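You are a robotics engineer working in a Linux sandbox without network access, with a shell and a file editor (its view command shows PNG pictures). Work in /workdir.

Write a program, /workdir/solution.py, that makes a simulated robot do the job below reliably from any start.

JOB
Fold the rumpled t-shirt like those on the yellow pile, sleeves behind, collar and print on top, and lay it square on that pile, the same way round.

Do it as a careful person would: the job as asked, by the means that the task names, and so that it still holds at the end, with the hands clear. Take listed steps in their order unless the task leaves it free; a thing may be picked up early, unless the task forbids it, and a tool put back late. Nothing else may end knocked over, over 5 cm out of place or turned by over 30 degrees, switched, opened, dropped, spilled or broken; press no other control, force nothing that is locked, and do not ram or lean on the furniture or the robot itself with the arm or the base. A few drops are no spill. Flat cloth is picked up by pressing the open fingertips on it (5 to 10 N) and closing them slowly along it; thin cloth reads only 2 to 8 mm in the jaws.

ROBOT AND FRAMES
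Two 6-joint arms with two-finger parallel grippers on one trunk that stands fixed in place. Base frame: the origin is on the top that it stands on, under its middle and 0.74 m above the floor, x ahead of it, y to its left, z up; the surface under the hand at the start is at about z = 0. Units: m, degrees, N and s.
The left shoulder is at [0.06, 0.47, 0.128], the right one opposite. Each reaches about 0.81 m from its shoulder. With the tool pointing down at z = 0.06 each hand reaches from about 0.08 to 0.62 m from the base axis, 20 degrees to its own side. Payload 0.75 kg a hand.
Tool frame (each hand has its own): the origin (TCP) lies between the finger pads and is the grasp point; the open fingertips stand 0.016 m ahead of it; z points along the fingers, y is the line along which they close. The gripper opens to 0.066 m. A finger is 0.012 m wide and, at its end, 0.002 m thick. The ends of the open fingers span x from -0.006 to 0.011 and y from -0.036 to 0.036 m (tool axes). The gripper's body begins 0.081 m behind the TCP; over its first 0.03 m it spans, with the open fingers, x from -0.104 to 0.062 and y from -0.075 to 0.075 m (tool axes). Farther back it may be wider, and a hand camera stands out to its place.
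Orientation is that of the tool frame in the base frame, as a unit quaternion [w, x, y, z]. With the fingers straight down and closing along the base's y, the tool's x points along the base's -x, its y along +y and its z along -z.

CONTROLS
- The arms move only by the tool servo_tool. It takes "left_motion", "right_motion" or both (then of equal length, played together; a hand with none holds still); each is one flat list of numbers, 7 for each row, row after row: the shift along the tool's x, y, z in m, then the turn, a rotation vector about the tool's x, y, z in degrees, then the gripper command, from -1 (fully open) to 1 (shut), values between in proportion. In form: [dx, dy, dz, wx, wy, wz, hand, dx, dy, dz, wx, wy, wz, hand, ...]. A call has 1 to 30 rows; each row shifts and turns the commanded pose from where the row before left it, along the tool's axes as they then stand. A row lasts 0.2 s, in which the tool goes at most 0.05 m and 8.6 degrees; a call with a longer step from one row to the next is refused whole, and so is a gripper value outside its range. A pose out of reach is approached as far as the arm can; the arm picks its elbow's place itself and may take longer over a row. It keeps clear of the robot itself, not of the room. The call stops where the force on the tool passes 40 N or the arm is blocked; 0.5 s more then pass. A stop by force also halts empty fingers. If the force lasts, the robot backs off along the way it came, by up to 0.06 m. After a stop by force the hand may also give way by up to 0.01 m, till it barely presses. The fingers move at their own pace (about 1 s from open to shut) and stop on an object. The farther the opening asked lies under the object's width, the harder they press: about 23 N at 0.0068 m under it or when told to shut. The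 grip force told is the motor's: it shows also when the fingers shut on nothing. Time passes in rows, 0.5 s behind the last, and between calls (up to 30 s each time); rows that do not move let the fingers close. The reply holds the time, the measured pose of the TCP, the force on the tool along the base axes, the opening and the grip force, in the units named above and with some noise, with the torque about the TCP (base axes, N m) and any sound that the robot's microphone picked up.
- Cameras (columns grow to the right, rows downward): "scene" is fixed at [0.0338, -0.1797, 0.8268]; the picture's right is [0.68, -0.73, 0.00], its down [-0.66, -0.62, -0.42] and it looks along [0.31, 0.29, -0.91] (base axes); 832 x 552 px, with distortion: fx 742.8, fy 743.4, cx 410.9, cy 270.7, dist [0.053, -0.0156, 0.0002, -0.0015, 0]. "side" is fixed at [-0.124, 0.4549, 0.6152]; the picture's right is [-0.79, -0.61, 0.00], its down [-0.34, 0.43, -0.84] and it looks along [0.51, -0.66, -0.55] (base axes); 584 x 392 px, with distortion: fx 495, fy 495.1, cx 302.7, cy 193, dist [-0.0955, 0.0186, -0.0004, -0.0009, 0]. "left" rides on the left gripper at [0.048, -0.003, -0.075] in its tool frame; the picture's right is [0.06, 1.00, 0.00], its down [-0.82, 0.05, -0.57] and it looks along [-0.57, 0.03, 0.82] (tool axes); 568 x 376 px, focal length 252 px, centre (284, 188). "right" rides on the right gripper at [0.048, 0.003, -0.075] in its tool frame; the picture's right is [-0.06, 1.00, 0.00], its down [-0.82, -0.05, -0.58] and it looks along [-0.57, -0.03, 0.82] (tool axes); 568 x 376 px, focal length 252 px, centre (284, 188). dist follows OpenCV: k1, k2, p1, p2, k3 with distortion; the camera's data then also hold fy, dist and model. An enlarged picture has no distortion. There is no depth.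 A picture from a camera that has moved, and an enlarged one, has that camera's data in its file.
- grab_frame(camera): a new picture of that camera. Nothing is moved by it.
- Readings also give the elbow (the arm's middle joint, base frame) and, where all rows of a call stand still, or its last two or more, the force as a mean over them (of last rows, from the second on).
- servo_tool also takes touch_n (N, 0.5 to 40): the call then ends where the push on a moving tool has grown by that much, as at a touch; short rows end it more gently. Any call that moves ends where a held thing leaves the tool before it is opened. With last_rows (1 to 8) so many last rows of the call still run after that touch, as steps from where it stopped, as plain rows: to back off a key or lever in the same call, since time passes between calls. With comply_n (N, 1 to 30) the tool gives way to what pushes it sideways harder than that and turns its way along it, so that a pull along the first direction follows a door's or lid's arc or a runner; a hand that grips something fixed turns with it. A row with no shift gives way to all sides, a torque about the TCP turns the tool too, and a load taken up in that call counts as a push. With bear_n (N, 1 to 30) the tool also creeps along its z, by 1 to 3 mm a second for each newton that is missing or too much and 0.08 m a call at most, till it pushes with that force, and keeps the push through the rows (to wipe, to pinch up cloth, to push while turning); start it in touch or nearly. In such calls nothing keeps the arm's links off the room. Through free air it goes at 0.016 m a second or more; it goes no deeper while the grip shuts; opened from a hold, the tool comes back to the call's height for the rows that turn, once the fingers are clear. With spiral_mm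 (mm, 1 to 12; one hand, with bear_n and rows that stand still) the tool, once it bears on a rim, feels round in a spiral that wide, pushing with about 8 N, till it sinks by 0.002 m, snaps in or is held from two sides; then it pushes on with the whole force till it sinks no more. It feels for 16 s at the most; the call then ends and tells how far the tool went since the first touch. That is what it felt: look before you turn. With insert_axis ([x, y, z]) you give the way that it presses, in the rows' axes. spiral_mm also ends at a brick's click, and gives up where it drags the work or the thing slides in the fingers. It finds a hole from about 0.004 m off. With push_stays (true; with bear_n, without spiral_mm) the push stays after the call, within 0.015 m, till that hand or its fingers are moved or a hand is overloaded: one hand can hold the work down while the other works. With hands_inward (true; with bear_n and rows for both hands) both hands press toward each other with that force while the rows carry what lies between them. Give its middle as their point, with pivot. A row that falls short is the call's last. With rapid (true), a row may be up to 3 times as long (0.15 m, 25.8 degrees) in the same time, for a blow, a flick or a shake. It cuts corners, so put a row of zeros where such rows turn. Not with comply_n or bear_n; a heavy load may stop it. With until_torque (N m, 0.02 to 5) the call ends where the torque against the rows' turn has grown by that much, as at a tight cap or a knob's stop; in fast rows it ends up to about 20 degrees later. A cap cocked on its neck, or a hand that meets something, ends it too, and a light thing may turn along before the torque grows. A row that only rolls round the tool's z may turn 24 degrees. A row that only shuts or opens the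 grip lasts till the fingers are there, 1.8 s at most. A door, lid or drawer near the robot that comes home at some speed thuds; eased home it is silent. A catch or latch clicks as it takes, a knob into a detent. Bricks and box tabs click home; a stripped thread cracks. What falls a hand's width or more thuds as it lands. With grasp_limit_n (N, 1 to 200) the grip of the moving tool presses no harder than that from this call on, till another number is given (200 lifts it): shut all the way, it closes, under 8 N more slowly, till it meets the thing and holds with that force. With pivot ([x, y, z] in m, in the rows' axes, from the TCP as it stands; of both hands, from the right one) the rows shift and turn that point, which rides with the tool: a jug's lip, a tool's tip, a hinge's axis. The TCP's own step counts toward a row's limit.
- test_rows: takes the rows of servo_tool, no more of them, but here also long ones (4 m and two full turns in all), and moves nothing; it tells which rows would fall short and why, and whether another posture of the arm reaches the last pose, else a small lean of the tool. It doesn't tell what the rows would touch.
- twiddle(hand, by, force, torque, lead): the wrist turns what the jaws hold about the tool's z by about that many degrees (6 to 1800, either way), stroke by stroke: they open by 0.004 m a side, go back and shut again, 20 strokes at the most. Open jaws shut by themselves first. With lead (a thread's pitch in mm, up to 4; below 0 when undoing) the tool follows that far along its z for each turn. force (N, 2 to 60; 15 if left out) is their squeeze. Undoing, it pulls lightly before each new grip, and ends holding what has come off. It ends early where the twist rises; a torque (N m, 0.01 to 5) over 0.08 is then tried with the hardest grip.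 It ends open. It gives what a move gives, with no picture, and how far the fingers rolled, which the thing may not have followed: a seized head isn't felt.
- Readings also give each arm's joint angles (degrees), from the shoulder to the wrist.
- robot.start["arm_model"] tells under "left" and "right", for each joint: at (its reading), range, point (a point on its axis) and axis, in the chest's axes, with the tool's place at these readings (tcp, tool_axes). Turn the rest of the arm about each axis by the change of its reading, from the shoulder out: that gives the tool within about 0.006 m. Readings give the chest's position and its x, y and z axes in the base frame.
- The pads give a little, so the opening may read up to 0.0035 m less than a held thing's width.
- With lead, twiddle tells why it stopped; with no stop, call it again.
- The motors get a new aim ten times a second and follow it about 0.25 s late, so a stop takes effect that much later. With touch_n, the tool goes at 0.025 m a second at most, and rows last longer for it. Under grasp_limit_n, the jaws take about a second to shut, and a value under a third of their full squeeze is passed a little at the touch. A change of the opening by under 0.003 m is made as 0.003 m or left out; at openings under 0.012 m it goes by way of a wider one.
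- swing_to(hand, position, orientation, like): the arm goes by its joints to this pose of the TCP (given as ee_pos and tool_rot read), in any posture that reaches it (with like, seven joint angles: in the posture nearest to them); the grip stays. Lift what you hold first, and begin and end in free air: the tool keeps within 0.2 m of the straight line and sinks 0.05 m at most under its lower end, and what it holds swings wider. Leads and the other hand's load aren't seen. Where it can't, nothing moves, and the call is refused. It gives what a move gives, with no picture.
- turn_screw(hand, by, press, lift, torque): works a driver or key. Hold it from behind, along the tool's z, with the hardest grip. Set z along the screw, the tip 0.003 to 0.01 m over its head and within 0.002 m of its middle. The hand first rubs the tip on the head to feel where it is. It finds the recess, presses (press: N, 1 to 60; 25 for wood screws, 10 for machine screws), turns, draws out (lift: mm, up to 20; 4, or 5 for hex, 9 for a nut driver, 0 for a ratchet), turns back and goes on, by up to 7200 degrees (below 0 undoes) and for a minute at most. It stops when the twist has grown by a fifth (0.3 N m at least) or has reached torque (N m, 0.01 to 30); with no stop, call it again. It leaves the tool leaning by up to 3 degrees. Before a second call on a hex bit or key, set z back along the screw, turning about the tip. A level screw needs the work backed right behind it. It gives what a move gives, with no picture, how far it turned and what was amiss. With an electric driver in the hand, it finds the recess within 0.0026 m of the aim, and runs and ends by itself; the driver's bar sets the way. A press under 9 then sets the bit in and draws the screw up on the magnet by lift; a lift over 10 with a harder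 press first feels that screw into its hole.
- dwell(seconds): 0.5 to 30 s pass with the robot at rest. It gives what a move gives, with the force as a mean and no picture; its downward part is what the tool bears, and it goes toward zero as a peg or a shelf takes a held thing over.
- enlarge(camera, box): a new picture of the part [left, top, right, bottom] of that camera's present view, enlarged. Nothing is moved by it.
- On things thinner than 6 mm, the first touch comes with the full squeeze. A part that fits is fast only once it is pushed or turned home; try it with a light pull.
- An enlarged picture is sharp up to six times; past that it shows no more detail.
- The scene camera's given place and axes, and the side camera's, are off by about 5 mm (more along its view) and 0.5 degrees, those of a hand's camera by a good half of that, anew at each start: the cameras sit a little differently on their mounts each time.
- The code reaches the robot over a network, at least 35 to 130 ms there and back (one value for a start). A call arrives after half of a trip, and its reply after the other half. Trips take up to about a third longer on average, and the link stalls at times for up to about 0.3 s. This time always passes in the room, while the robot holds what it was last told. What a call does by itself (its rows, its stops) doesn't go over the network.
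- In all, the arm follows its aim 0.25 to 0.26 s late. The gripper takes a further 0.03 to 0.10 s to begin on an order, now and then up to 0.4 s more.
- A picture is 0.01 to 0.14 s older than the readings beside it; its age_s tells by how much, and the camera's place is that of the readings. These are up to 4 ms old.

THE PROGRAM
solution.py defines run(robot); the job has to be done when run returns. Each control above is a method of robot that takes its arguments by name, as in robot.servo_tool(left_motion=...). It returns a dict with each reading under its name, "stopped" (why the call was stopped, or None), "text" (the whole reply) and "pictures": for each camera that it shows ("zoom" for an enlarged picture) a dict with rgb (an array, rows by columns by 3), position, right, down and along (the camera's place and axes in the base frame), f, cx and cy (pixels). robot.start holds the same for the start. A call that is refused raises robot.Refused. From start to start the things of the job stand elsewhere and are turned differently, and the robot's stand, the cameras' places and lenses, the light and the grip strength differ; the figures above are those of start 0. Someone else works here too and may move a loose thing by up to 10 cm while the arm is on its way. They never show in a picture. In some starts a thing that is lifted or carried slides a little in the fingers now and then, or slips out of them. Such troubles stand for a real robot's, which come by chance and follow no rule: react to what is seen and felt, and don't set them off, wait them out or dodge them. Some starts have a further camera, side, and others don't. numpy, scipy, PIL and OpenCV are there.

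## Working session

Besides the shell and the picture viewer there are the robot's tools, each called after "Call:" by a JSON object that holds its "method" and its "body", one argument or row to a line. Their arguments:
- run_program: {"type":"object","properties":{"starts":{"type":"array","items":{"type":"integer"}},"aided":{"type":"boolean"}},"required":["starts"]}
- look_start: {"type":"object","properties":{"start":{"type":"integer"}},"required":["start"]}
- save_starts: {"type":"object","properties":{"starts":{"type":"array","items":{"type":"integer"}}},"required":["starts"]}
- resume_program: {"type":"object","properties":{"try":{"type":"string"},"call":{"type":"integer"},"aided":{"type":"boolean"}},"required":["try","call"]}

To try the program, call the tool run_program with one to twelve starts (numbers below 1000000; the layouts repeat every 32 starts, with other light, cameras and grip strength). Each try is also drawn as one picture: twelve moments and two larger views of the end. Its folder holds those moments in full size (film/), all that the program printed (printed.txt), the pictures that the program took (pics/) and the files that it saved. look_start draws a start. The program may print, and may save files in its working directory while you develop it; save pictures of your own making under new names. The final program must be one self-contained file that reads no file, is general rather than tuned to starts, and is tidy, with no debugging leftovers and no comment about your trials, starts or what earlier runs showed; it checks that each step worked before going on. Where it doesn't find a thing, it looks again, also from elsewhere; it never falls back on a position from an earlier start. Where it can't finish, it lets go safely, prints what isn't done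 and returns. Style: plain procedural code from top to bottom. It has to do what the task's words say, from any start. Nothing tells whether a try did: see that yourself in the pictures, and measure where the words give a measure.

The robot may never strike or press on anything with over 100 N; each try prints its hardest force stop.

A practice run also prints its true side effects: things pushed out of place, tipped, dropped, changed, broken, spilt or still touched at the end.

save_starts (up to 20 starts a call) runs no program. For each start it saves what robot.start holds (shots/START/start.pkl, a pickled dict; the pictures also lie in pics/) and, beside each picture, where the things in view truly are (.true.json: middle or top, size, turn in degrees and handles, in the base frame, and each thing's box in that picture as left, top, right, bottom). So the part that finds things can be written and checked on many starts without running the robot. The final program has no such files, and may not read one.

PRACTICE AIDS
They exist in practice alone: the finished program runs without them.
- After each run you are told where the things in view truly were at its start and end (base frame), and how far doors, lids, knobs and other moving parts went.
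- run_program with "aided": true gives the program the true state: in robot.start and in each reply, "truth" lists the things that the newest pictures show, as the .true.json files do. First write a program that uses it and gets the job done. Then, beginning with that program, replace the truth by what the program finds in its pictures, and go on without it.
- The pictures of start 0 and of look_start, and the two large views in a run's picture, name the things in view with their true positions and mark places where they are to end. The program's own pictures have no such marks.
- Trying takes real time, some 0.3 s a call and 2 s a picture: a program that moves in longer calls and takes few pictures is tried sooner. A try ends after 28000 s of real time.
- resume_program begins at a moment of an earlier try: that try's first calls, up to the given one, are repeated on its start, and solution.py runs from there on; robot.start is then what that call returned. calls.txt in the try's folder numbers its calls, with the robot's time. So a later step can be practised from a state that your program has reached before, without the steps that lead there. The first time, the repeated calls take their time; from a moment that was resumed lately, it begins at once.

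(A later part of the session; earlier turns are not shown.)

```bash
cd /workdir && cat src/a_base.py
```

```text
"""Fold the rumpled t-shirt and lay it on the yellow pile.

The shirt is stretched by its cuffs and laid face down with the collar toward the robot.
Its sides are folded in and its hem is folded up to the shoulders. Both hands then lift it by
the corners of that fold and draw it onto the pile, which turns the print to the top.
"""
import re
from contextlib import suppress

import cv2
import numpy as np
from scipy import ndimage, stats
from scipy.spatial.transform import Rotation

HANDS = ("left", "right")
OTHER = {"left": "right", "right": "left"}
SIDE = {"left": 1, "right": -1}
UP = np.array([0.0, 0.0, 1.0])

# The robot.
SHOULDER = {"left": np.array([0.06, 0.47, 0.128]), "right": np.array([0.06, -0.47, 0.128])}
ARM_LINK = 0.307
WRIST_TO_TCP = 0.2
WRIST_BEND = 118
WRIST_REACH = (0.575, 0.6)  # from the shoulder: at ease, at a stretch
WRIST_NEAREST = 0.17
ELBOW_LOWEST = 0.072  # above the shoulder
FULL_REACH = 0.787
FULL_OPENING = 0.066
GRIPPER_RADIUS, GRIPPER_BEHIND = 0.128, 0.081  # of its body, from the TCP
HAND_CAMERA = np.array([0.048, 0.0, -0.075])
TOUCH_Z = 0.02  # height of the TCP when the fingertips stand on flat cloth

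# Maps of the table.
CELL = 0.002
TABLE = (0.04, 0.65, -0.52, 0.40)  # x and y limits
PILE_LOOKOUTS = [np.array([x, y, 0.0]) for x, y in ((0.29, -0.32), (0.4, -0.25), (0.3, -0.45), (0.22, -0.15))]

# Shirts of this kind.
CUFF_SPAN = 0.43  # between the grips when one is stretched by its cuffs
BODY_WIDTH = 0.288
LENGTH = 0.378  # from the hem to the tips of the collar
FLAT_AREA = 0.116
COLLAR_WIDTH = 0.084  # between its tips
FOLDED_WIDTH, FOLDED_LENGTH = 0.177, 0.196
PILE_TOP = 0.06
LAST_HANG = 0.04  # so much of the folded shirt still rises to the fingers when it is laid


class Setback(Exception):
    """A step did not work."""


# ---------------------------------------------------------------- geometry

def unit(degrees):
    return np.array([np.cos(np.radians(degrees)), np.sin(np.radians(degrees)), 0.0])


def bearing(vector):
    return np.degrees(np.arctan2(vector[1], vector[0]))


def wrap(degrees):
    return (degrees + 180) % 360 - 180


def at_height(point, z):
    return np.array([point[0], point[1], z])


def tilt(rotation, lean, toward):
    """The orientation with its fingertips swung by lean degrees toward a bearing."""
    return Rotation.from_rotvec(np.radians(lean) * unit(toward - 90)) * rotation


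def tool(yaw=0.0, lean=0.0, toward=0.0):
    """Fingers down, closing across the bearing yaw, then leaned."""
    down = Rotation.from_matrix(np.diag([-1.0, 1.0, -1.0]))
    return tilt(Rotation.from_euler("z", yaw, degrees=True) * down, lean, toward)


def arm(hand, point, rotation):
    """From the shoulder to the elbow and to the wrist, for a pose of the tool."""
    wrist = point - WRIST_TO_TCP * rotation.apply(UP) - SHOULDER[hand]
    distance = np.linalg.norm(wrist)
    slope = np.arcsin(wrist[2] / distance) + np.arccos(min(distance / (2 * ARM_LINK), 1))
    return ARM_LINK * (np.cos(slope) * unit(bearing(wrist)) + np.sin(slope) * UP), wrist


def in_reach(hand, point, rotation):
    """The arm is stretched to its last centimetres only once the tool can lean little more.

    With its camera uppermost the gripper's wide side comes near the table, so it can lean less.
    """
    camera_side, _, axis = rotation.as_matrix().T
    leans = (35, 40) if camera_side[2] > 0.5 else (48, 62)
    stretch = np.interp(np.degrees(np.arccos(np.clip(-axis[2], -1, 1))), leans, WRIST_REACH)
    elbow, wrist = arm(hand, point, rotation)
    return (np.linalg.norm(wrist) <= stretch and elbow[2] > ELBOW_LOWEST
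            and (wrist - elbow) @ axis > ARM_LINK * np.cos(np.radians(WRIST_BEND)))


def cramped(hand, point, rotation):
    """The wrist would come too near the shoulder, or the left elbow swing out toward the wall."""
    elbow, wrist = arm(hand, point, rotation)
    return np.hypot(*wrist[:2]) < WRIST_NEAREST or (hand == "left" and elbow[1] > 0.035)


def straight_wrist(hand, point, rotation):
    """The tool would lie in line with the forearm or above it, where the wrist cannot follow."""
    elbow, wrist = arm(hand, point, rotation)
    aside = unit(bearing(wrist) + 90)
    down, out = rotation.apply(UP) @ np.array([np.cross(aside, wrist - elbow) / ARM_LINK, aside]).T
    return down < 0.15 - 2 * max(abs(out) - 0.2, 0)


def lean_to_reach(hand, point, rotation):
    """The orientation leaned away from the shoulder, or toward it, as far as the arm needs."""
    outward = bearing(point - SHOULDER[hand])
    way = -1 if cramped(hand, point, rotation) or straight_wrist(hand, point, rotation) else 1
    for lean in (*np.arange(0, 110, 0.5), *np.arange(0, -60, -0.5)):
        leaned = tilt(rotation, way * lean, outward)
        if in_reach(hand, point, leaned) and not (cramped(hand, point, leaned) or straight_wrist(hand, point, leaned)):
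            return leaned
    raise Setback(f"a place is out of the {hand} hand's reach")


def level_tool(hand, point, yaw, least_lean=0):
    """An orientation that reaches a point of the table with both fingertips level."""
    point = at_height(point, 0.05)
    outward = bearing(point - SHOULDER[hand])
    yaw = outward + np.clip(wrap(yaw - outward), -168, 168)
    toward = yaw if abs(wrap(outward - yaw)) < 90 else yaw + 180
    for swing in range(0, 90, 5):
        turn = np.clip(wrap(outward - toward), -swing, swing)
        for lean in range(least_lean, 41 if toward != yaw else 51):
            rotation = tool(yaw + turn, lean, toward + turn)
            if in_reach(hand, point, rotation):
                return rotation
    raise Setback(f"the cloth lies out of the {hand} hand's reach")


# ---------------------------------------------------------------- moving the arms

def position(bot, hand):
    return np.array(bot["reading"][hand + "_ee_pos"])


def orientation(bot, hand):
    w, x, y, z = bot["reading"][hand + "_tool_rot"]
    return Rotation.from_quat([x, y, z, w])


def holds(bot, hand, thickness=0.0002):
    return bot["reading"][hand + "_finger_gap"] > thickness


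def goal(point=None, rotation=None, opening=None):
    """An aim for one hand; what is left out stays as it is. An opening of 0 shuts it."""
    return point, rotation, opening


def send(bot, rows, **options):
    """Sends up to 30 rows, each a dict of aims by hand."""
    motions = {hand + "_motion": [] for hand in rows[0]}
    for row in rows:
        for hand, (point, rotation, opening) in row.items():
            old_point, old_rotation, _ = bot["aim"][hand]
            motions[hand + "_motion"] += [*old_rotation.inv().apply(point - old_point).tolist(),
                                          *(old_rotation.inv() * rotation).as_rotvec(degrees=True).tolist(),
                                          1 - 2 * opening / FULL_OPENING]
        bot["aim"].update(row)
    bot["reading"] = bot["robot"].servo_tool(**motions, **options)
    dev_call(bot, bot["reading"])  #D
    return bot["reading"]


def play(bot, rows):
    """Plays the rows; goes on past one that an arm misses only narrowly."""
    while rows:
        bridge = divide(bot["aim"], rows[0], 0.049)[:-1]
        batch = (bridge + rows)[:30]
        reply = send(bot, batch)
        missed = re.findall(r"(left|right) hand out of reach.*?row (\d+)", reply["text"])
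        done = min([int(number) for _, number in missed] + [len(batch)])
        bot["aim"].update(batch[done - 1])
        done = max(done - len(bridge), 1)
        row, rows = rows[done - 1], rows[done:]
        astray = any(np.linalg.norm(position(bot, hand) - row[hand][0]) > 0.055 for hand, _ in missed)
        if reply["stopped"] or astray or missed:  #D
            dev_stop(bot, reply, row)  #D
        for hand in row if reply["stopped"] or astray else dict(missed):
            bot["aim"][hand] = (position(bot, hand), orientation(bot, hand), row[hand][2])
        if reply["stopped"] or astray:
            raise Setback(f"a move ended early ({reply['stopped'] or 'out of reach'})")


def between(start, end, share):
    turn = (start[1].inv() * end[1]).as_rotvec()
    return start[0] + share * (end[0] - start[0]), start[1] * Rotation.from_rotvec(share * turn), end[2]


def divide(starts, ends, stride):
    """Equal steps, the same number for each hand, that keep to a row's limits."""
    count = 1
    for hand, end in ends.items():
        turn = np.degrees((starts[hand][1].inv() * end[1]).magnitude())
        way = np.linalg.norm(end[0] - starts[hand][0])
        count = max(count, int(np.ceil(max(way / stride, turn / 8.4) - 1e-6)))
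    return [{hand: between(starts[hand], end, step / count) for hand, end in ends.items()}
            for step in range(1, count + 1)]


def move(bot, *stations, stride=0.04):
    """Goes through the stations, each a dict of goals by hand, by stride metres a row."""
    hands = [hand for hand in HANDS if any(hand in station for station in stations)]
    asked = {hand: bot["aim"][hand] for hand in hands}
    reached = dict(asked)
    rows = []
    for station in stations:
        ends = {hand: tuple(old if new is None else new for old, new in zip(asked[hand], station.get(hand, goal())))
                for hand in hands}
        for step in divide(asked, ends, stride):
            step = {hand: (point, lean_to_reach(hand, point, rotation), opening)
                    for hand, (point, rotation, opening) in step.items()}
            rows += divide(reached, step, 0.049)
            dev_elbow(step)  #D
            reached = step
        asked = ends
    play(bot, rows)


def park(bot):
    """Takes both hands up and aside, out of the scene camera's view of the shirt."""
    move(bot, {hand: goal(np.array([0.33, 0.42 * SIDE[hand], 0.26]), tool(), FULL_OPENING) for hand in HANDS},
         stride=0.048)


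def release(bot, hands, opening=0.03):
    """Opens the fingers a little and draws them out of the cloth."""
    back = {hand: bot["aim"][hand][0] - 0.03 * bot["aim"][hand][1].apply(UP) for hand in hands}
    move(bot, {hand: goal(opening=opening) for hand in hands}, {hand: goal(back[hand]) for hand in hands},
         stride=0.015)
    move(bot, {hand: goal(back[hand] + 0.05 * UP) for hand in hands})


def carry(bot, *stations, stride=0.04):
    """Moves with cloth in the fingers and checks that it is still there."""
    move(bot, *stations, stride=stride)
    for hand in stations[-1]:
        if not holds(bot, hand):
            raise Setback(f"the cloth slipped out of the {hand} hand")


def put_down(bot, places=None):
    """After a setback: lays what the hands still hold on the table, at places of the map or below them."""
    shut_hands = [hand for hand in HANDS if bot["aim"][hand][2] == 0]
    places = {hand: places[hand] + bot["offset"][hand] if places else bot["aim"][hand][0]
              for hand in shut_hands if holds(bot, hand)}
    with suppress(Setback):
        if places:
            move(bot, {hand: goal(at_height(place, bot["aim"][hand][0][2])) for hand, place in places.items()},
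                 {hand: goal(at_height(place, 0.04)) for hand, place in places.items()}, stride=0.03)
    with suppress(Setback):
        if shut_hands:
            release(bot, shut_hands)


def arch(bot, ends, end_z):
    """Folds the cloth over to each hand's end, a point of the map and an orientation.

    On the way down the hands sink as much as they advance, which leaves no slack and drags nothing.
    """
    stations = []
    for share in (0.02, 0.08, 0.18, 0.3, 0.42, 0.55, 0.7, 0.85, 1.0):
        station = {}
        for hand, (point, rotation) in ends.items():
            start, end = bot["aim"][hand], (point + bot["offset"][hand], rotation, 0)
            place, turned = between(start, end, share)[0], between(start, end, min(2 * share, 1))[1]
            way = np.linalg.norm((end[0] - start[0])[:2])
            rising = max(start[0][2], TOUCH_Z + 0.47 * way * np.sqrt(1 - (1 - min(2 * share, 1)) ** 2))
            station[hand] = goal(at_height(place, min(rising, end_z + (1 - share) * way)), turned)
        stations.append(station)
    carry(bot, *stations, stride=0.03)
    dev_rep(bot, "folded")  #D


# ---------------------------------------------------------------- seeing

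def picture(bot, camera):
    reply = bot["robot"].grab_frame(camera=camera)
    dev_call(bot, reply)  #D
    return reply["pictures"][camera]


def project(camera, points):
    """Pixels of points of the base frame; points behind the camera land outside the picture."""
    rays = points - np.array(camera["position"])
    depth = np.maximum(rays @ np.array(camera["along"]), 1e-4)
    x, y = rays @ np.array(camera["right"]) / depth, rays @ np.array(camera["down"]) / depth
    if camera.get("dist") is not None:
        k1, k2, p1, p2, k3 = camera["dist"]
        r2 = np.minimum(x * x + y * y, 1.0)
        radial = 1 + k1 * r2 + k2 * r2 ** 2 + k3 * r2 ** 3
        x, y = (x * radial + 2 * p1 * x * y + p2 * (r2 + 2 * x * x),
                y * radial + p1 * (r2 + 2 * y * y) + 2 * p2 * x * y)
    pixels = np.stack([camera["cx"] + camera["f"] * x, camera["cy"] + camera.get("fy", camera["f"]) * y], -1)
    return np.clip(pixels, -1e4, 1e4).astype(np.float32)


def grid(x0, x1, y0, y1, z):
    """The points of a level map, rows along x and columns along y."""
    x, y = np.meshgrid(np.arange(x0, x1, CELL), np.arange(y0, y1, CELL), indexing="ij")
    return np.stack([x, y, np.full_like(x, z)], -1)


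def top_view(camera, points):
    """The picture's colours at the points of a map, and which of them are in view."""
    pixels = project(camera, points)
    height, width = camera["rgb"].shape[:2]
    inside = (pixels >= 1).all(-1) & (pixels[..., 0] < width - 2) & (pixels[..., 1] < height - 2)
    smooth = cv2.GaussianBlur(np.ascontiguousarray(camera["rgb"]), (0, 0), 0.8)
    return cv2.remap(smooth, pixels[..., 0], pixels[..., 1], cv2.INTER_LINEAR) * inside[..., None] * 1.0, inside


def hand_view(bot, hand, points):
    """A top view by a hand's camera; what lies behind the fingers counts as out of view."""
    camera = picture(bot, hand)
    colours, inside = top_view(camera, points)
    to_tool = orientation(bot, hand).inv()
    eye = to_tool.apply(np.array(camera["position"]) - position(bot, hand))
    rays = to_tool.apply((points - np.array(camera["position"])).reshape(-1, 3)).reshape(points.shape)
    to_tips = (0.016 - eye[2]) / np.maximum(rays[..., 2], 1e-4)
    past_fingers = np.minimum(to_tips, (eye[0] + 0.012) / np.maximum(-rays[..., 0], 1e-4))
    before = eye[0] + to_tips * rays[..., 0] > 0.016
    through = np.abs(eye[1] + past_fingers * rays[..., 1]) < bot["reading"][hand + "_finger_gap"] / 2 - 0.005
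    return colours, inside & (before | through)


def is_yellow(colours):
    red, green, blue = np.moveaxis(colours, -1, 0)
    least = np.interp(green, (235, 252), (0.25, 0.1))  # overexposed yellow turns pale
    return (green - blue > least * green) & (red > 0.92 * green) & (green > 0.68 * red) & (green > 25)


def is_print(colours):
    """The red and the green of the print; its blue is too like the table."""
    red, green, blue = np.moveaxis(colours, -1, 0)
    return ((red > 1.55 * green) & (red > 70)) | ((green > 1.1 * red) & (green > 1.2 * blue) & (green > 50))


def disc(radius):
    size = 2 * int(round(radius / CELL)) + 1
    return cv2.getStructuringElement(cv2.MORPH_ELLIPSE, (size, size))


def cloth_in(colours):
    """Yellow cloth with its print and its glaring parts."""
    yellow = cv2.morphologyEx(is_yellow(colours).astype(np.uint8), cv2.MORPH_OPEN, disc(CELL))
    glare = (colours[..., :2].min(-1) > 246) & (colours[..., 2] < colours[..., 1] - 4)
    yellow = ndimage.binary_propagation(yellow > 0, mask=(yellow > 0) | glare).astype(np.uint8)
    ink = is_print(colours) & (cv2.dilate(yellow, disc(0.012)) > 0)
    cloth = yellow | ink.astype(np.uint8)
    near_ink = cv2.dilate(ink.astype(np.uint8), disc(0.035))
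    bridged = cv2.morphologyEx(cloth, cv2.MORPH_CLOSE, disc(0.016)) & near_ink
    return ndimage.binary_fill_holes(cloth | bridged)


def area(mask):
    return mask.sum() * CELL ** 2


def shows_print(view):
    return area(is_print(view["colours"]) & view["mask"]) > 0.0005


def patches(mask):
    """The connected parts of a mask, the largest first."""
    labels, count = ndimage.label(mask)
    sizes = np.bincount(labels.ravel())[1:]
    return [labels == index + 1 for index in np.argsort(-sizes)[:count] if sizes[index] * CELL ** 2 > 0.004]


def cloth_map(points, colours, known, mask):
    return {"points": points, "colours": colours, "known": known, "mask": mask, "cloth": points[mask] * [1, 1, 0]}


def scan(bot, level):
    """Maps the shirt with a fixed camera, taking it to lie at that height."""
    points = grid(*TABLE, level)
    for name in ("scene", "scene", "side"):
        if name not in bot["cameras"]:
            continue
        camera = picture(bot, name)
        colours, inside = top_view(camera, points)
        hidden = behind_pile(bot["pile"], np.array(camera["position"]), points + bot["offset"]["right"], 0.025)
        found = patches(cloth_in(colours) & inside & ~hidden)
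        if found:
            return {**cloth_map(points, colours, inside & ~hidden, found[0]), "unseen": ~inside & ~hidden}
    raise Setback("the shirt is not to be seen")


def look(bot, level=0.005):
    """Maps the shirt with the hands out of the way; a hand's camera adds what lies outside the fixed one's picture."""
    park(bot)
    view = scan(bot, level)
    points, colours, known, unseen = view["points"], view["colours"], view["known"], view["unseen"]
    for _ in range(4):
        labels, count = ndimage.label(ndimage.binary_dilation(view["mask"], iterations=2) & unseen, np.ones((3, 3)))
        sizes = np.bincount(labels.ravel())[1:]
        if not count or sizes.max() < 16:
            break
        spot = points[labels == np.argmax(sizes) + 1].mean(0)
        hand = "left" if spot[1] > 0 else "right"
        outward = bearing(spot - SHOULDER[hand])
        above = at_height(spot + bot["offset"][hand] - 0.06 * unit(outward), 0.17)
        move(bot, {hand: goal(above, level_tool(hand, above, outward + 165 * SIDE[hand], 25))})
        offset = find_offset(bot, hand, view, spot, bot["offset"][hand], 0.09)
        closer, inside = hand_view(bot, hand, points + (bot["offset"][hand] if offset is None else offset))
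        inside |= is_yellow(closer) & (closer[..., 1] > 100)  # the fingers mirror the cloth, but dimly
        added = unseen & inside & (np.linalg.norm(points - spot, axis=-1) < 0.24)
        colours[added], known, unseen = closer[added], known | added, unseen & ~added
        view = cloth_map(points, colours, known, patches(cloth_in(colours) & known)[0])
        park(bot)
    dev_view(bot, view)  #D
    return view


def behind_pile(pile, eye, points, margin):
    """Which points of a map the pile, a box with rounded corners, covers or hides from an eye."""
    hidden = np.zeros(points.shape[:2], bool)
    for z in np.linspace(0.01, pile["top"] - 0.01, 5):
        offsets = eye + (points - eye) * (eye[2] - z) / (eye[2] - points[..., 2:]) - pile["middle"]
        ahead = offsets @ unit(pile["heading"]) / (FOLDED_LENGTH / 2 + margin)
        left = offsets @ unit(pile["heading"] + 90) / (FOLDED_WIDTH / 2 + margin)
        hidden |= ahead ** 8 + left ** 8 < 1
    return hidden


def find_offset(bot, hand, view, point, expected, spread=0.04, limit=0.032):
    """Where a hand's camera sees the cloth round a point of a map, as an offset from the map.

    Returns None where the two do not agree near the expected offset.
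    """
    half, search = int(2 * spread / CELL), int(limit / CELL) + 2
    middle = np.round((point[:2] - view["points"][0, 0, :2]) / CELL).astype(int)
    corner = view["points"][0, 0] + CELL * np.append(middle - half, 0) + expected
    size = (2 * half + 0.5) * CELL
    points = grid(corner[0], corner[0] + size, corner[1], corner[1] + size, corner[2])
    colours, inside = hand_view(bot, hand, points)
    weights = inside * np.exp(-((points - point - expected)[..., :2] ** 2).sum(-1) / (2 * spread ** 2))
    seen = np.where(cloth_in(colours), weights, -weights).astype(np.float32)
    mapped = np.pad(np.where(view["mask"], 1, -1) * view["known"], 2 * (half + search)).astype(np.float32)
    row, column = middle + half + search
    mapped = mapped[row:row + 2 * (half + search) + 1, column:column + 2 * (half + search) + 1]
    compared = cv2.matchTemplate(np.abs(mapped), np.abs(seen), cv2.TM_CCORR)
    score = cv2.matchTemplate(mapped, seen, cv2.TM_CCORR) / np.maximum(compared, 0.3 * weights.sum() + 1e-6)
    shifts = CELL * (search - np.moveaxis(np.indices(score.shape), 0, -1))
    best = np.unravel_index(np.argmax(score - 2.0 * np.linalg.norm(shifts, axis=-1)), score.shape)
    dev_match(bot, hand, colours, inside, mapped > 0, best, score[best], shifts[best], point, expected)  #D
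    if score[best] < 0.7 or np.abs(shifts[best]).max() > limit:
        return None
    return expected + np.append(shifts[best], 0.0)


def outline_of(view):
    contours, _ = cv2.findContours(view["mask"].astype(np.uint8), cv2.RETR_EXTERNAL, cv2.CHAIN_APPROX_NONE)
    cells = max(contours, key=len)[:, 0]
    return view["points"][cells[:, 1], cells[:, 0]] * [1, 1, 0]


def edge_line(along, across, stations):
    """Slope and intercept of the edge where across is greatest, robustly, over stations of along."""
    edge = [(station, across[near].max()) for station in stations if (near := np.abs(along - station) < CELL).any()]
    if len(edge) < 5:
        raise Setback("the shirt has no straight edge where one should be")
    slope, intercept = stats.theilslopes([value for _, value in edge], [station for station, _ in edge],
                                         method="joint")[:2]
    return slope, intercept


def farthest(values):
    """The greatest value over a part of the shirt that ought to be there."""
    if not len(values):
        raise Setback("the shirt has lost its shape")
    return values.max()


def tip(points, direction, depth=0.004):
    """The middle of the points that lie farthest toward a bearing."""
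    along = points @ unit(direction)
    return points[along > along.max() - depth].mean(0)


# ---------------------------------------------------------------- pinching cloth

def camera_up(hand, point, rotation):
    """The orientation rolled so that the camera looks down steeply; at a slant it misjudges places."""
    twist = wrap(bearing(rotation.apply([0, 1, 0])) - 90 - bearing(point - SHOULDER[hand]))
    rolls = [rotation * Rotation.from_euler("z", roll, degrees=True)
             for roll in sorted(range(-170, 171, 10), key=abs) if roll == 0 or abs(twist - roll) < 150]
    return max(rolls, key=lambda rolled: rolled.apply([1, 0, 0])[2]) if rotation.apply([1, 0, 0])[2] < -0.2 else rotation


def hover(bot, view, grips, clearance):
    """Brings the open hands over their grips, given as (point of the map, orientation), and looks again.

    Returns each hand's offset from the map there, or None if the cloth is no longer where the map has it.
    """
    above = {}
    for hand, (point, rotation) in grips.items():
        axis = rotation.apply(UP)
        sweep = GRIPPER_RADIUS * np.hypot(*axis[:2]) + GRIPPER_BEHIND * axis[2]  # of its body below the TCP as it rolls
        above[hand] = at_height(point + bot["offset"][hand], TOUCH_Z) - clearance * axis
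        above[hand][2] = max(above[hand][2], sweep + 0.045)
    move(bot, {hand: goal(above[hand] + 0.07 * UP, grips[hand][1], FULL_OPENING) for hand in grips},
         {hand: goal(above[hand], camera_up(hand, *grips[hand])) for hand in grips}, stride=0.048)
    offsets = {hand: find_offset(bot, hand, view, grips[hand][0], bot["offset"][hand]) for hand in grips}
    if any(offset is None for offset in offsets.values()):
        move(bot, {hand: goal(above[hand] + 0.07 * UP, grips[hand][1]) for hand in grips})
        return None
    move(bot, {hand: goal(rotation=grips[hand][1]) for hand in grips})
    return offsets


def ease(bot, station, stride=0.04):
    """A move in touch with the table, where a stop by force only means that the hands are there."""
    try:
        move(bot, station, stride=stride)
        return True
    except Setback:
        if "force" not in (bot["reading"]["stopped"] or ""):
            raise
        return False


def descend(bot, points, z, opening):
    """Lowers the hands onto points, allowing for how far they trail their aims."""
    move(bot, {hand: goal(opening=opening) for hand in points})
    station = {}
    for hand, point in points.items():
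        trailing = np.clip(position(bot, hand) - bot["aim"][hand][0], -0.01, 0.01)
        overshoot = 0.002 * unit(bearing(point - SHOULDER[hand]))
        across, along = bot["aim"][hand][1].as_matrix()[2, 1:]
        margin = 0.04 * (1 + along) + opening / 2 * abs(across)  # a leaned hand touches sooner
        station[hand] = goal(at_height(point - 0.7 * trailing - overshoot, z + margin))
    ease(bot, station, 0.02)


def press(bot, hands, force=10.0):
    """Lowers the hands in small steps till the fingertips bear on the table; a bent arm is stiffer."""
    for _ in range(8):
        station = {}
        for hand in hands:
            missing = force - bot["reading"][hand + "_wrist_force"][2]
            softness = np.clip((np.linalg.norm(position(bot, hand) - SHOULDER[hand]) / 0.6) ** 2, 0.4, 1)
            if missing > 1.5 and position(bot, hand)[2] - bot["aim"][hand][0][2] < 0.022:
                station[hand] = goal(bot["aim"][hand][0] - softness * min(0.003 + missing / 1000, 0.01) * UP)
        if not station:
            return
        ease(bot, station)


def shut(bot, hands):
    """Shuts the fingers; if they bear too hard on the table as they close, eases the hands and goes on."""
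    if not ease(bot, {hand: goal(opening=0.0) for hand in hands}):
        move(bot, {hand: goal(position(bot, hand) - 0.003 * UP) for hand in hands})
        move(bot, {hand: goal(opening=0.0) for hand in hands})


def close_on(bot, view, grips, points, opening, thickness, retries):
    """Closes the hands on the cloth at the points and tells whether all of them have it.

    A hand that gets too little tries again, rocked by so many degrees onto its inner fingertip and so much farther in.
    """
    for retry in (*retries, None):
        descend(bot, points, 0.017, opening)
        press(bot, points)
        shut(bot, points)
        dev_pinch(bot, points)  #D
        points = {hand: point for hand, point in points.items() if not holds(bot, hand, thickness)}
        if not points or retry is None:
            return not points
        again, (rock, deeper) = {}, retry
        for hand in points:
            point, rotation = grips[hand]
            nearest = np.argsort(np.linalg.norm(view["cloth"] - point, axis=1))[:600]
            inward = unit(bearing(view["cloth"][nearest].mean(0) - point))
            points[hand] = points[hand] + deeper * inward
            rocked = Rotation.from_euler("x", rock * np.sign(rotation.apply([0, 1, 0]) @ inward), degrees=True)
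            again[hand] = goal(at_height(points[hand], 0.055), rotation * rocked)
        move(bot, {hand: goal(opening=opening) for hand in points}, again, stride=0.02)


def pinch(bot, view, grips, opening, clearance=0.045, thickness=0.0013, retries=((5, 0.004), (-4, 0.004))):
    """Pinches the cloth at the grips and tells whether all hands have it; if not, they are free again."""
    try:
        offsets = hover(bot, view, grips, clearance)
        if offsets is None:
            return False
        for hand, offset in offsets.items():
            bot["looks"][hand] += 1
            bot["offset"][hand] += (offset - bot["offset"][hand]) / min(bot["looks"][hand], 2)
        points = {hand: grips[hand][0] + offsets[hand] for hand in grips}
        if close_on(bot, view, grips, points, opening, thickness, retries):
            return True
    except Setback as setback:
        print(f"Reaching for the cloth again: {setback}.")
    release(bot, grips, opening)
    return False
```

```bash
cd /workdir && cat src/b_pile.py src/d_fold.py src/e_lay.py; sed -n 150,225p src_v11/c_spread.py
```

```text
# ---------------------------------------------------------------- the pile

def rectangle(points):
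    """Middle, heading (the one nearest to x), length and width of the least box round points."""
    (x, y), _, angle = cv2.minAreaRect((1000 * points[:, :2]).astype(np.float32))
    heading = (angle + 45) % 90 - 45
    return {"middle": np.array([x, y, 0]) / 1000, "heading": heading,
            "length": np.ptp(points @ unit(heading)), "width": np.ptp(points @ unit(heading + 90))}


def on_pile(pile, ahead, left, z=0.0):
    """The point so far from the pile's middle toward its collars and to its left."""
    return at_height(pile["middle"] + ahead * unit(pile["heading"]) + left * unit(pile["heading"] + 90), z)


def view_from_above(bot, middle, level, height=0.33):
    """Maps the yellow, printed thing under a place with the right hand's camera."""
    move(bot, {"right": goal(at_height(middle - [0.035, 0, 0], height), tool(0, 20, 180), FULL_OPENING)}, stride=0.048)
    points = grid(middle[0] - 0.22, middle[0] + 0.22, middle[1] - 0.22, middle[1] + 0.22, level)
    colours, inside = hand_view(bot, "right", points)
    dev_image(bot, "above", colours * (0.4 + 0.6 * inside[..., None]))  #D
    views = [cloth_map(points, colours, inside, mask) for mask in patches(cloth_in(colours) & inside)]
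    return next((view for view in views if shows_print(view)), None)


def find_pile(bot, lookouts):
    """Looks down from one place after another till the whole yellow pile is in view."""
    for middle in lookouts:
        for _ in range(3):
            view = view_from_above(bot, middle, PILE_TOP)
            if view is None:
                break
            pile = {**rectangle(view["cloth"]), "top": PILE_TOP, "seen from": middle}
            cut = (ndimage.binary_dilation(view["mask"]) & ~view["known"]).sum() * CELL
            dev_log("pile", pile["middle"], pile["heading"], pile["length"], pile["width"], cut)  #D
            if np.linalg.norm(pile["middle"] - middle) < 0.02 or cut < 0.02:
                if max(abs(pile["length"] - FOLDED_LENGTH), abs(pile["width"] - FOLDED_WIDTH)) < 0.06:
                    return pile
                break
            middle = pile["middle"]
    raise Setback("the yellow pile is not to be seen")


def laying_tool(hand, point, heading):
    """How a hand holds its end of the fold over the pile: the fingers point along the fold, toward the other hand."""
    if hand == "right":
        return tool(heading + 90, 25, heading + 90)
    return tool(heading - 85, 40, bearing(point - SHOULDER[hand]))


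def pile_offset(bot, hand, pile, ahead):
    """How far from its assumed place a hand finds the pile, looking from over its own side edge.

    The arm stands as it will when it lays the shirt down, so it errs alike; only the hand is rolled over to see.
    """
    point = on_pile(pile, ahead, SIDE[hand] * (FOLDED_WIDTH / 2 - 0.02), pile["top"] + 0.05)
    reach = point - SHOULDER[hand]
    point -= max(np.linalg.norm(reach) - FULL_REACH + 0.005, 0) * reach / np.linalg.norm(reach) * [1, 1, 0]
    rotation = lean_to_reach(hand, point, laying_tool(hand, point, pile["heading"]))
    rotation = rotation * Rotation.from_euler("z", -155 * SIDE[hand], degrees=True)
    move(bot, {hand: goal(point + 0.06 * UP, rotation, FULL_OPENING)}, {hand: goal(point)})
    points = grid(point[0] - 0.15, point[0] + 0.15, point[1] - 0.15, point[1] + 0.15, pile["top"])
    eye = position(bot, hand) + orientation(bot, hand).apply(HAND_CAMERA)
    model = {"points": points, "known": True, "mask": behind_pile(pile, eye, points, 0.0)}
    offset = find_offset(bot, hand, model, point, np.zeros(3), 0.045, 0.056)
    move(bot, {hand: goal(point + 0.06 * UP)})
    dev_log("pile offset", hand, ahead, offset, position(bot, hand))  #D
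    if offset is None:
        raise Setback("the pile's edges are not to be seen")
    return offset


def measure_pile(bot):
    """Finds the pile again, closely, as the right hand reads it; apart is how far the left one's readings differ."""
    for _ in range(3):
        park(bot)
        seen = find_pile(bot, [bot["pile"]["middle"], *PILE_LOOKOUTS])
        pile = {**seen, "heading": seen["heading"] if abs(seen["heading"]) > 10 else 0.0}
        with suppress(Setback):
            pile["middle"] = pile["middle"] + pile_offset(bot, "right", pile, -0.07)
            near_edge = on_pile(pile, -0.07, 0)
            pile["heading"] += np.degrees(np.arctan(pile_offset(bot, "right", pile, 0.05)[1] / 0.2))
            pile["middle"] = near_edge + 0.07 * unit(pile["heading"])
            park(bot)
            bot["pile"] = {**pile, "apart": pile_offset(bot, "left", pile, -0.07), "from above": seen}
            dev_log("pile fine", pile["middle"], pile["heading"], bot["pile"]["apart"])  #D
            return
    bot["pile"] = {**seen, "apart": bot["offset"]["left"] - bot["offset"]["right"], "from above": seen}


# ---------------------------------------------------------------- folding

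def follow(body, old, new):
    """The body's frame moved along with the part of the outline that two maps share."""
    distance = ndimage.distance_transform_edt(~(new["mask"] ^ ndimage.binary_erosion(new["mask"])))
    nearness = np.pad(np.exp(-0.5 * (distance / 2) ** 2), 60).astype(np.float32)
    outline, best = outline_of(old) - body["hem"], (-1, None, None)
    for turn in sorted(np.arange(-20, 20.1, 1.0), key=abs):
        turned = Rotation.from_euler("z", turn, degrees=True).apply(outline) + body["hem"]
        cells = np.round((turned - new["points"][0, 0])[:, :2] / CELL).astype(int)
        corner = cells.min(0)
        stamp = np.zeros(np.ptp(cells, axis=0) + 1, np.float32)
        stamp[tuple((cells - corner).T)] = 1 / len(cells)
        _, score, _, (column, row) = cv2.minMaxLoc(cv2.matchTemplate(nearness, stamp, cv2.TM_CCORR))
        if score > best[0] + 0.01:
            best = (score, turn, CELL * np.append(np.array([row, column]) - 60 - corner, 0))
    dev_log("follow", *best)  #D
    if best[0] < 0.25:
        raise Setback("the shirt has lost its shape")
    return {"hem": body["hem"] + best[2], "heading": body["heading"] + best[1]}


def side_grips(bot, hand, view, body):
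    """Grips on what still sticks out on a hand's side: the hem's corner for that hand, the cuff for the other one."""
    sign, other = SIDE[hand], OTHER[hand]
    outward = body["heading"] + 90 * sign
    up, side = shirt_coordinates(body, view["cloth"])
    grips = {}
    if farthest(sign * side[up < 0.12]) > 0.12:
        level = up[np.argmax(sign * side - 1.5 * up)] + 0.012
        corner = on_shirt(body, level, sign * (farthest(sign * side[np.abs(up - level) < 0.004]) - 0.007))
        grips[hand] = (corner, level_tool(hand, corner, body["heading"] - 25 * sign))
    if farthest(sign * side[up > 0.2]) > 0.13:
        near = np.linalg.norm((view["cloth"] + bot["offset"][other] - SHOULDER[other])[:, :2], axis=1) < 0.715
        cuff = tip(view["cloth"][near & (up > 0.19)], outward, 0.012) - 0.01 * unit(outward)
        grips[other] = (cuff, level_tool(other, cuff, outward + 180 + 10 * sign, 20))
    return grips


def fold_side(bot, hand, grips, body, place):
    """Draws the shirt by the grips to a place and folds the side next to a hand in over the back."""
    sign = SIDE[hand]
    lifts, draws, ends = {}, {}, {}
    for taker, (point, rotation) in grips.items():
        z, slack, fold = (0.045, 0.008, 0.086) if taker == hand else (0.11, 0.02, 0.105)
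        up, side = shirt_coordinates(body, point)
        lifts[taker] = goal(at_height(on_shirt(body, up, side - sign * slack) + bot["offset"][taker], min(z, 0.06)))
        draws[taker] = goal(at_height(on_shirt(place, up, side - sign * slack) + bot["offset"][taker], z))
        if taker == hand:
            rotation = tool(place["heading"] - 25 * sign, 25, place["heading"] + 90 * sign)
        ends[taker] = (on_shirt(place, up, 2 * sign * fold - side), rotation)
    dev_log("side", hand, body, place, [shirt_coordinates(body, grips[h][0]) for h in grips])  #D
    fallback = {taker: point for taker, (point, _) in grips.items()}
    try:
        carry(bot, lifts, draws, stride=0.025)
        fallback = {taker: point for taker, (point, _) in ends.items()}
        arch(bot, ends, 0.03)
        release(bot, ends, 0.022)
    except Setback as setback:
        print(f"Folding the side again: {setback}.")
        put_down(bot, fallback)


def fold_sides(bot, view, body):
    """Folds the right side in, with the shirt drawn over to where the right hand reaches the left cuff; then the left."""
    for hand, y in (("right", -0.012), ("left", bot["pile"]["middle"][1] + 0.305)):
        for _ in range(5):
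            grips = side_grips(bot, hand, view, body)
            if not grips:
                break
            place = {"hem": np.array([0.535, y, 0.0]) - bot["offset"]["right"], "heading": 0.0}
            if len(grips) < 2 or (hand == "left" and on_shirt(body, 0.25, 0)[1] > place["hem"][1] - 0.015):
                place = body
            if pinch(bot, view, grips, 0.032):
                fold_side(bot, hand, grips, body, place)
            old, view = view, look(bot)
            body = follow(body, old, view)
            dev_log("body now", body)  #D
        else:
            if side_grips(bot, hand, view, body):
                raise Setback(f"its {hand} side could not be folded in")
    up, side = shirt_coordinates(body, view["cloth"])  #D
    dev_log("strip", *[[side[np.abs(up - u) < 0.005].max(), side[np.abs(up - u) < 0.005].min()] for u in (0.02, 0.1, 0.2, 0.3)], up.min(), up.max())  #D
    return view, body


def strip_frame(view, body):
    """The frame of the shirt with its sides folded in, measured from the tips of its collar."""
    up, side = shirt_coordinates(body, view["cloth"])
    end = farthest(up[np.abs(side) < 0.08])
    stations = end - np.arange(0.04, 0.29, 0.01)
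    slope, middle = np.subtract(edge_line(up, side, stations), edge_line(up, -side, stations)) / 2
    return {"hem": on_shirt(body, end, middle + slope * end), "heading": body["heading"] - np.degrees(np.arctan(slope))}


def lay_hem_on_shoulders(bot, body):
    """Draws the shirt straight by its hem and folds it over; on the way down it looks at the fold and sets it right."""
    draw = np.clip(0.575 - (body["hem"] + bot["offset"]["right"])[0], 0.01, 0.06)
    carry(bot, {hand: goal(at_height(bot["aim"][hand][0] + draw * unit(body["heading"]), 0.035)) for hand in HANDS},
          stride=0.02)
    strip = strip_frame(scan(bot, 0.012), body)
    span = (bot["aim"]["left"][0] - bot["offset"]["left"] - bot["aim"]["right"][0] + bot["offset"]["right"])[1] + 0.004
    dev_log("half frame", strip, span)  #D

    def ends(short, slant):
        """Where the grips are with the hem so short of the collar's tips, allowing for a slant of the fold."""
        aims = {}
        for hand, lean in (("left", 24), ("right", 30)):  # the left forearm stands steeper here
            across = SIDE[hand] * span / 2
            end = on_shirt(strip, 2 * slant * across - short, across)
            rotation = level_tool(hand, end, strip["heading"] - 88 * SIDE[hand], lean)
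            aims[hand] = (end, tilt(rotation, 28, strip["heading"]))
        return aims

    arch(bot, ends(0.08, 0), 0.085)
    up, side = shirt_coordinates(strip, scan(bot, 0.03)["cloth"])
    slant, fold = edge_line(side, -up, np.arange(-0.06, 0.061, 0.01))
    dev_log("half slant", np.degrees(slant), fold)  #D
    short = 0.03 + np.clip(2 * (FOLDED_LENGTH + 0.011 - fold), -0.035, 0.03)  # the fold moves half as far as the hem
    carry(bot, {hand: goal(at_height(end + bot["offset"][hand], 0.035), rotation)
                for hand, (end, rotation) in ends(short, np.clip(slant, -0.2, 0.2)).items()}, stride=0.02)
    release(bot, HANDS, 0.022)


def fold_in_half(bot, view, body):
    for attempt in range(5):
        points = hem_points(view, body, 0.018, 0.007 + 0.002 * attempt)
        grips = {hand: (point, level_tool(hand, point, body["heading"] - 88 * SIDE[hand], 35))
                 for hand, point in points.items()}
        if pinch(bot, view, grips, 0.034, thickness=0.002):
            try:
                return lay_hem_on_shoulders(bot, body)
            except Setback as setback:
                print(f"Folding it in half again: {setback}.")
                put_down(bot, {hand: point + 0.03 * unit(body["heading"]) for hand, point in points.items()})
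        old, view = view, look(bot)
        body = follow(body, old, view)
    raise Setback("its hem could not be folded up")


# ---------------------------------------------------------------- laying it on the pile

def hang(bot, heading, steps):
    """Raises the held fold by steps, each so far toward a bearing and to a height."""
    carry(bot, *[{hand: goal(at_height(bot["aim"][hand][0], z) + ahead * unit(heading)) for hand in HANDS}
                 for ahead, z in steps], stride=0.025)


def take_by_the_fold(bot):
    """Lifts the folded shirt by a deep bite at both ends of its fold, which keeps the sides folded in."""
    for _ in range(4):
        view = look(bot, 0.012)
        box = rectangle(view["cloth"])
        dev_log("packet", box["heading"], box["length"], box["width"], area(view["mask"]) / box["length"] / box["width"])  #D
        dev_truth(bot, "packet")  #D
        if max(abs(box["length"] - FOLDED_LENGTH), abs(box["width"] - FOLDED_WIDTH)) > 0.07:
            raise Setback("it has come unfolded")
        way = -1 if shows_print(view) else 1  # face up, the fold is the near edge
        out = way * (view["cloth"] - box["middle"]) @ unit(box["heading"])
        side = (view["cloth"] - box["middle"]) @ unit(box["heading"] + 90)
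        slope, end = edge_line(side, out, np.arange(-0.06, 0.061, 0.01))
        heading = box["heading"] - way * np.degrees(np.arctan(slope))
        inward = heading + 90 + 90 * way
        grips = {}
        for hand in HANDS:
            across = SIDE[hand] * (farthest(SIDE[hand] * side[np.abs(out - end + 0.025) < 0.012]) - 0.022)
            point = on_pile(box, way * (end + slope * across - 0.022), across)
            grips[hand] = (point, tilt(level_tool(hand, point, heading - 90 * SIDE[hand], 32), 28, inward))
        if pinch(bot, view, grips, 0.062, clearance=0.055, thickness=0.0055):
            hang(bot, inward, ((0.005, 0.07), (0.05, 0.14), (0.09, 0.19), (0.07, 0.29)))
            return {"span": np.linalg.norm(grips["left"][0] - grips["right"][0]) + 0.006,
                    "length": box["length"], "twist": 0.0}
    raise Setback("the folded shirt could not be pinched")


def draped(place, load, hanging, skew):
    """Where the two grips are while so much of the folded shirt still hangs over its place.

    With a skew it rises along a slanted line, which brings both grips toward the left arm.
    The load's twist makes up for one side hanging shorter than the other.
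    """
    drop, ahead = load["length"] - 0.013, unit(place["heading"] + skew)
    foot = on_pile(place, min(hanging, drop) - drop + 0.018 + FOLDED_LENGTH / 2, 0, place["top"] + 0.005)
    line = unit(place["heading"] + 90 + skew)
    rise, slope = (np.radians(np.interp(hanging, (LAST_HANG, 0.1, drop), degrees))
                   for degrees in ((55, 72, 90), (10, 60, 90)))
    upward, along = (np.sin(angle) * UP - np.cos(angle) * ahead for angle in (rise, slope))
    sine, cosine = np.sin(np.radians(skew)), np.cos(np.radians(skew))
    middle = foot + hanging * (sine * line + cosine * upward)
    half = load["span"] / 2 * (cosine * line - sine * upward - load["twist"] * along)
    return {"left": middle + half, "right": middle - half}


def track(bot, grips, heading, stride):
    """Carries the cloth to the grips, aiming ahead by as much as the hands now trail."""
    station = {}
    for hand, point in grips.items():
        aim = point - np.clip(position(bot, hand) - bot["aim"][hand][0], -0.025, 0.025)
        reach = aim - SHOULDER[hand]
        aim = SHOULDER[hand] + reach * min(FULL_REACH / np.linalg.norm(reach), 1)
        station[hand] = goal(aim, laying_tool(hand, aim, heading))
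    carry(bot, station, stride=stride)


def drape(bot, place, load, offsets):
    """Lets the hanging shirt down on a place, from its far edge toward the robot, and draws it taut."""
    drop = load["length"] - 0.013
    last = draped(place, load, LAST_HANG, 0)["left"] + offsets["left"]
    short = max(np.linalg.norm(last - SHOULDER["left"]) - FULL_REACH, 0) * 1.05 * unit(90)
    for hanging in (drop + 0.04, drop + 0.02, *np.linspace(drop, LAST_HANG, 6)):
        for skew in np.arange(0, 30, 0.5):
            grips = {hand: point + short + offsets[hand] for hand, point in draped(place, load, hanging, skew).items()}
            if np.linalg.norm(grips["left"] - SHOULDER["left"]) < FULL_REACH:
                break
        track(bot, grips, place["heading"] + skew, 0.02)
    track(bot, {hand: point - 0.01 * unit(place["heading"]) - 0.003 * UP for hand, point in grips.items()},
          place["heading"], 0.01)
    dev_rep(bot, "laid")  #D


def find_collar(ahead, left):
    """How far ahead the collar's two tips lie, and how far to the left the notch between them."""
    stations = np.arange(-0.11, 0.111, CELL)
    edge = np.array([ahead[np.abs(left - station) < CELL].max(initial=ahead.max() - 0.06) for station in stations])
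    peaks, half = ndimage.maximum_filter1d(edge, 7), int(COLLAR_WIDTH / 2 / CELL)
    tips = (peaks[:-2 * half] + peaks[2 * half:]) / 2
    best = np.argmax(tips - 0.6 * ndimage.uniform_filter1d(edge, 15)[half:-half])
    return tips[best], stations[half + best]


def rehearse(bot, load):
    """Drapes the shirt on the bare table and lifts it again; returns how far ahead and left of its aim the collar fell."""
    place = {"middle": np.array([0.3, 0.0, 0.0]), "heading": 0.0, "top": 0.0}
    drape(bot, place, load, bot["offset"])
    dev_scene(bot, "trial")  #D
    ahead, left = find_collar(*(scan(bot, 0.012)["cloth"] - place["middle"]).T[:2])
    dev_log("trial miss", ahead - load["length"] / 2, left)  #D
    hang(bot, 0, ((0.02, 0.08), (0.06, 0.15), (0.09, 0.2), (0.07, 0.29)))
    return np.clip([ahead - load["length"] / 2, left], -0.04, 0.04)


def lay_on_pile(bot):
    """Lifts the folded shirt by its fold and drapes it onto the pile from the far edge, print up."""
    pile = bot["pile"]
    corner = (on_pile(pile, -FOLDED_LENGTH / 2, -FOLDED_WIDTH / 2) - SHOULDER["right"]) * [1, 1, 0]
    clear = np.clip(0.135 - np.linalg.norm(corner), 0, 0.012) * unit(bearing(corner))  # of the right arm's foot
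    for _ in range(3):
        load = take_by_the_fold(bot)
        try:
            ahead, left = rehearse(bot, load)
            load["twist"] = 0.95 * (left - 0.004) / (load["length"] - 0.04)
            place = {**pile, "middle": on_pile(pile, -0.6 * ahead, 0) + clear}
            drape(bot, place, load, {"left": pile["apart"], "right": np.zeros(3)})
            break
        except Setback as setback:
            print(f"Taking the folded shirt again: {setback}.")
            if any(holds(bot, hand) and position(bot, hand)[1] < -0.15 for hand in HANDS):
                with suppress(Setback):
                    move(bot, lifted(bot, 0.27))
            put_down(bot, {hand: np.array([0.25, 0.065 * SIDE[hand], 0.0]) for hand in HANDS})
    else:
        raise Setback("it could not be carried to the pile")
    move(bot, {hand: goal(opening=0.025) for hand in HANDS},
         {hand: goal(bot["aim"][hand][0] - 0.02 * unit(pile["heading"])) for hand in HANDS}, stride=0.012)
    release(bot, HANDS)


def check_pile(bot):
    """Looks down on the pile as before and checks that it shows a print and has not grown wider."""
    before = bot["pile"]["from above"]
    park(bot)
    view = view_from_above(bot, before["seen from"], PILE_TOP + 0.01)
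    if view is None:
        raise Setback("no print shows on top of the pile")
    offsets = view["cloth"] - before["middle"]
    beyond = max(np.abs(offsets @ unit(before["heading"])).max() - before["length"] / 2,
                 np.abs(offsets @ unit(before["heading"] + 90)).max() - before["width"] / 2)
    dev_log("beyond", beyond)  #D
    if beyond > 0.035:
        raise Setback(f"the shirt reaches about {100 * beyond:.0f} cm beyond the pile's edge")


    return points


def turn_collar_out(bot):
    """The collar end falls back over the body as the shirt is laid; raises the hem like a page till it drops open."""
    for attempt in range(4):
        view = look(bot)
        body = body_frame(view)
        grips = {hand: (point, level_tool(hand, point, body["heading"] + 85 * SIDE[hand], 18))
                 for hand, point in hem_points(view, body, 0.016, 0.004 + 0.003 * attempt).items()}
        if pinch(bot, view, grips, 0.032):
            break
    else:
        raise Setback("the hem could not be pinched")
    up, side = shirt_coordinates(body, view["cloth"])
    crease = min(farthest(up[np.abs(side) < 0.1]), 0.32)
    dev_log("crease", crease)  #D

    def raised(frame, pivot, radius, degrees):
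        """The hem so far round a line across the shirt; near the robot the fingers lean toward it."""
        station = {}
        for hand, (point, _) in grips.items():
            spot = on_shirt(frame, pivot - radius * np.cos(np.radians(degrees)), shirt_coordinates(body, point)[1])
            spot = at_height(spot + bot["offset"][hand], max(0.028, 0.01 + radius * np.sin(np.radians(degrees))))
            yaw = frame["heading"] + 85 * SIDE[hand]
            low, high = (spot, tool(yaw, 18, yaw + 180), 0), (spot, tool(60 * SIDE[hand], 30, 180), 0)
            station[hand] = goal(*between(low, high, np.clip((degrees - 30) / 80, 0, 1))[:2])
        return station

    place = work_place(bot["pile"])
    carry(bot, *[raised(body, crease, crease - 0.012, degrees) for degrees in np.linspace(15, 113, 6)])
    carry(bot, *[raised(body, crease, crease - 0.012, degrees) for degrees in (90, 70)],
          *[raised(place, crease + lag, crease, degrees) for lag, degrees in ((0.035, 50), (0.015, 25), (0.005, 0))],
          stride=0.03)
    release(bot, HANDS, 0.022)


def flat_shirt(bot, slack):
    """Checks that the shirt lies flat and face down; returns the map and the body's frame."""
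    view = look(bot)
    if shows_print(view):
        raise Setback("the shirt lies face up")
    body = body_frame(view)
    up, side = shirt_coordinates(body, view["cloth"])
    shoulders = [farthest(up[np.abs(side - sign * 0.06) < 0.03]) for sign in (1, -1)]
    sleeves = min(farthest(side), farthest(-side))
    dev_log("flat", body, shoulders, side.min(), side.max(), area(view["mask"]))  #D
    if (min(shoulders) < (1 - slack) * LENGTH or area(view["mask"]) < (1 - 1.3 * slack) * FLAT_AREA
            or sleeves < (1 - 2 * slack) * CUFF_SPAN / 2):
        raise Setback("the shirt does not lie flat")
    return view, body


def spread(bot):
    """Lays the shirt out flat and face down, the collar toward the robot; starts over where that fails."""
    face_up = True
    for attempt in range(6):
        try:
            if face_up:
                lay_sideways(bot)
                lay_face_down(bot, 0)
            elif area(view["mask"]) > 0.65 * FLAT_AREA and np.ptp(view["cloth"][:, 1]) > 0.8 * CUFF_SPAN:
                lay_face_down(bot, 90)
            else:
                lay_face_down(bot, twist=(0, 0, 25, -25, 0, 0)[attempt])
            turn_collar_out(bot)
            return flat_shirt(bot, 0.055 + 0.014 * attempt)
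        except Setback as setback:
            print(f"Spreading the shirt again: {setback}.")
            put_down(bot, {hand: np.array([0.3, 0.05 + 0.2 * SIDE[hand], 0.0]) for hand in HANDS}
                     if max(position(bot, hand)[2] for hand in HANDS) > 0.12 else None)
            view = look(bot)
            face_up = shows_print(view)
    raise Setback("it could not be spread out flat")
```

```bash
cd /workdir && for d in runs/089_start*; do echo "== $d"; grep -E "^(flat|crease|Spreading|The |Reaching)" $d/printed.txt | cut -c1-220; done
```

```text
== runs/089_start112
The folded shirt lies on the yellow pile.
== runs/089_start115
The shirt is not folded: a move ended early (stopped in row 10 (right hand): the force on the tool passed its limit at 47 N (the readings are from after the stop); the commanded pose is now the measured one).
== runs/089_start123
The folded shirt lies on the yellow pile.
== runs/089_start128
The folded shirt lies on the yellow pile.
== runs/089_start13
The folded shirt lies on the yellow pile.
== runs/089_start130
The folded shirt lies on the yellow pile.
== runs/089_start131
The folded shirt lies on the yellow pile.
== runs/089_start21
Spreading the shirt again: the shirt does not lie flat.
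Spreading the shirt again: the shirt does not lie flat.
Spreading the shirt again: the shirt does not lie flat.
Spreading the shirt again: the shirt does not lie flat.
Spreading the shirt again: the shirt does not lie flat.
Spreading the shirt again: the shirt does not lie flat.
The shirt is not folded: it could not be spread out flat.
== runs/089_start22
The folded shirt lies on the yellow pile.
== runs/089_start30
Spreading the shirt again: the shirt has not come open.
Spreading the shirt again: the shirt does not lie flat.
The folded shirt lies on the yellow pile.
== runs/089_start7
The folded shirt lies on the yellow pile.
== runs/089_start8
Spreading the shirt again: the shirt does not lie flat.
The folded shirt lies on the yellow pile.
```

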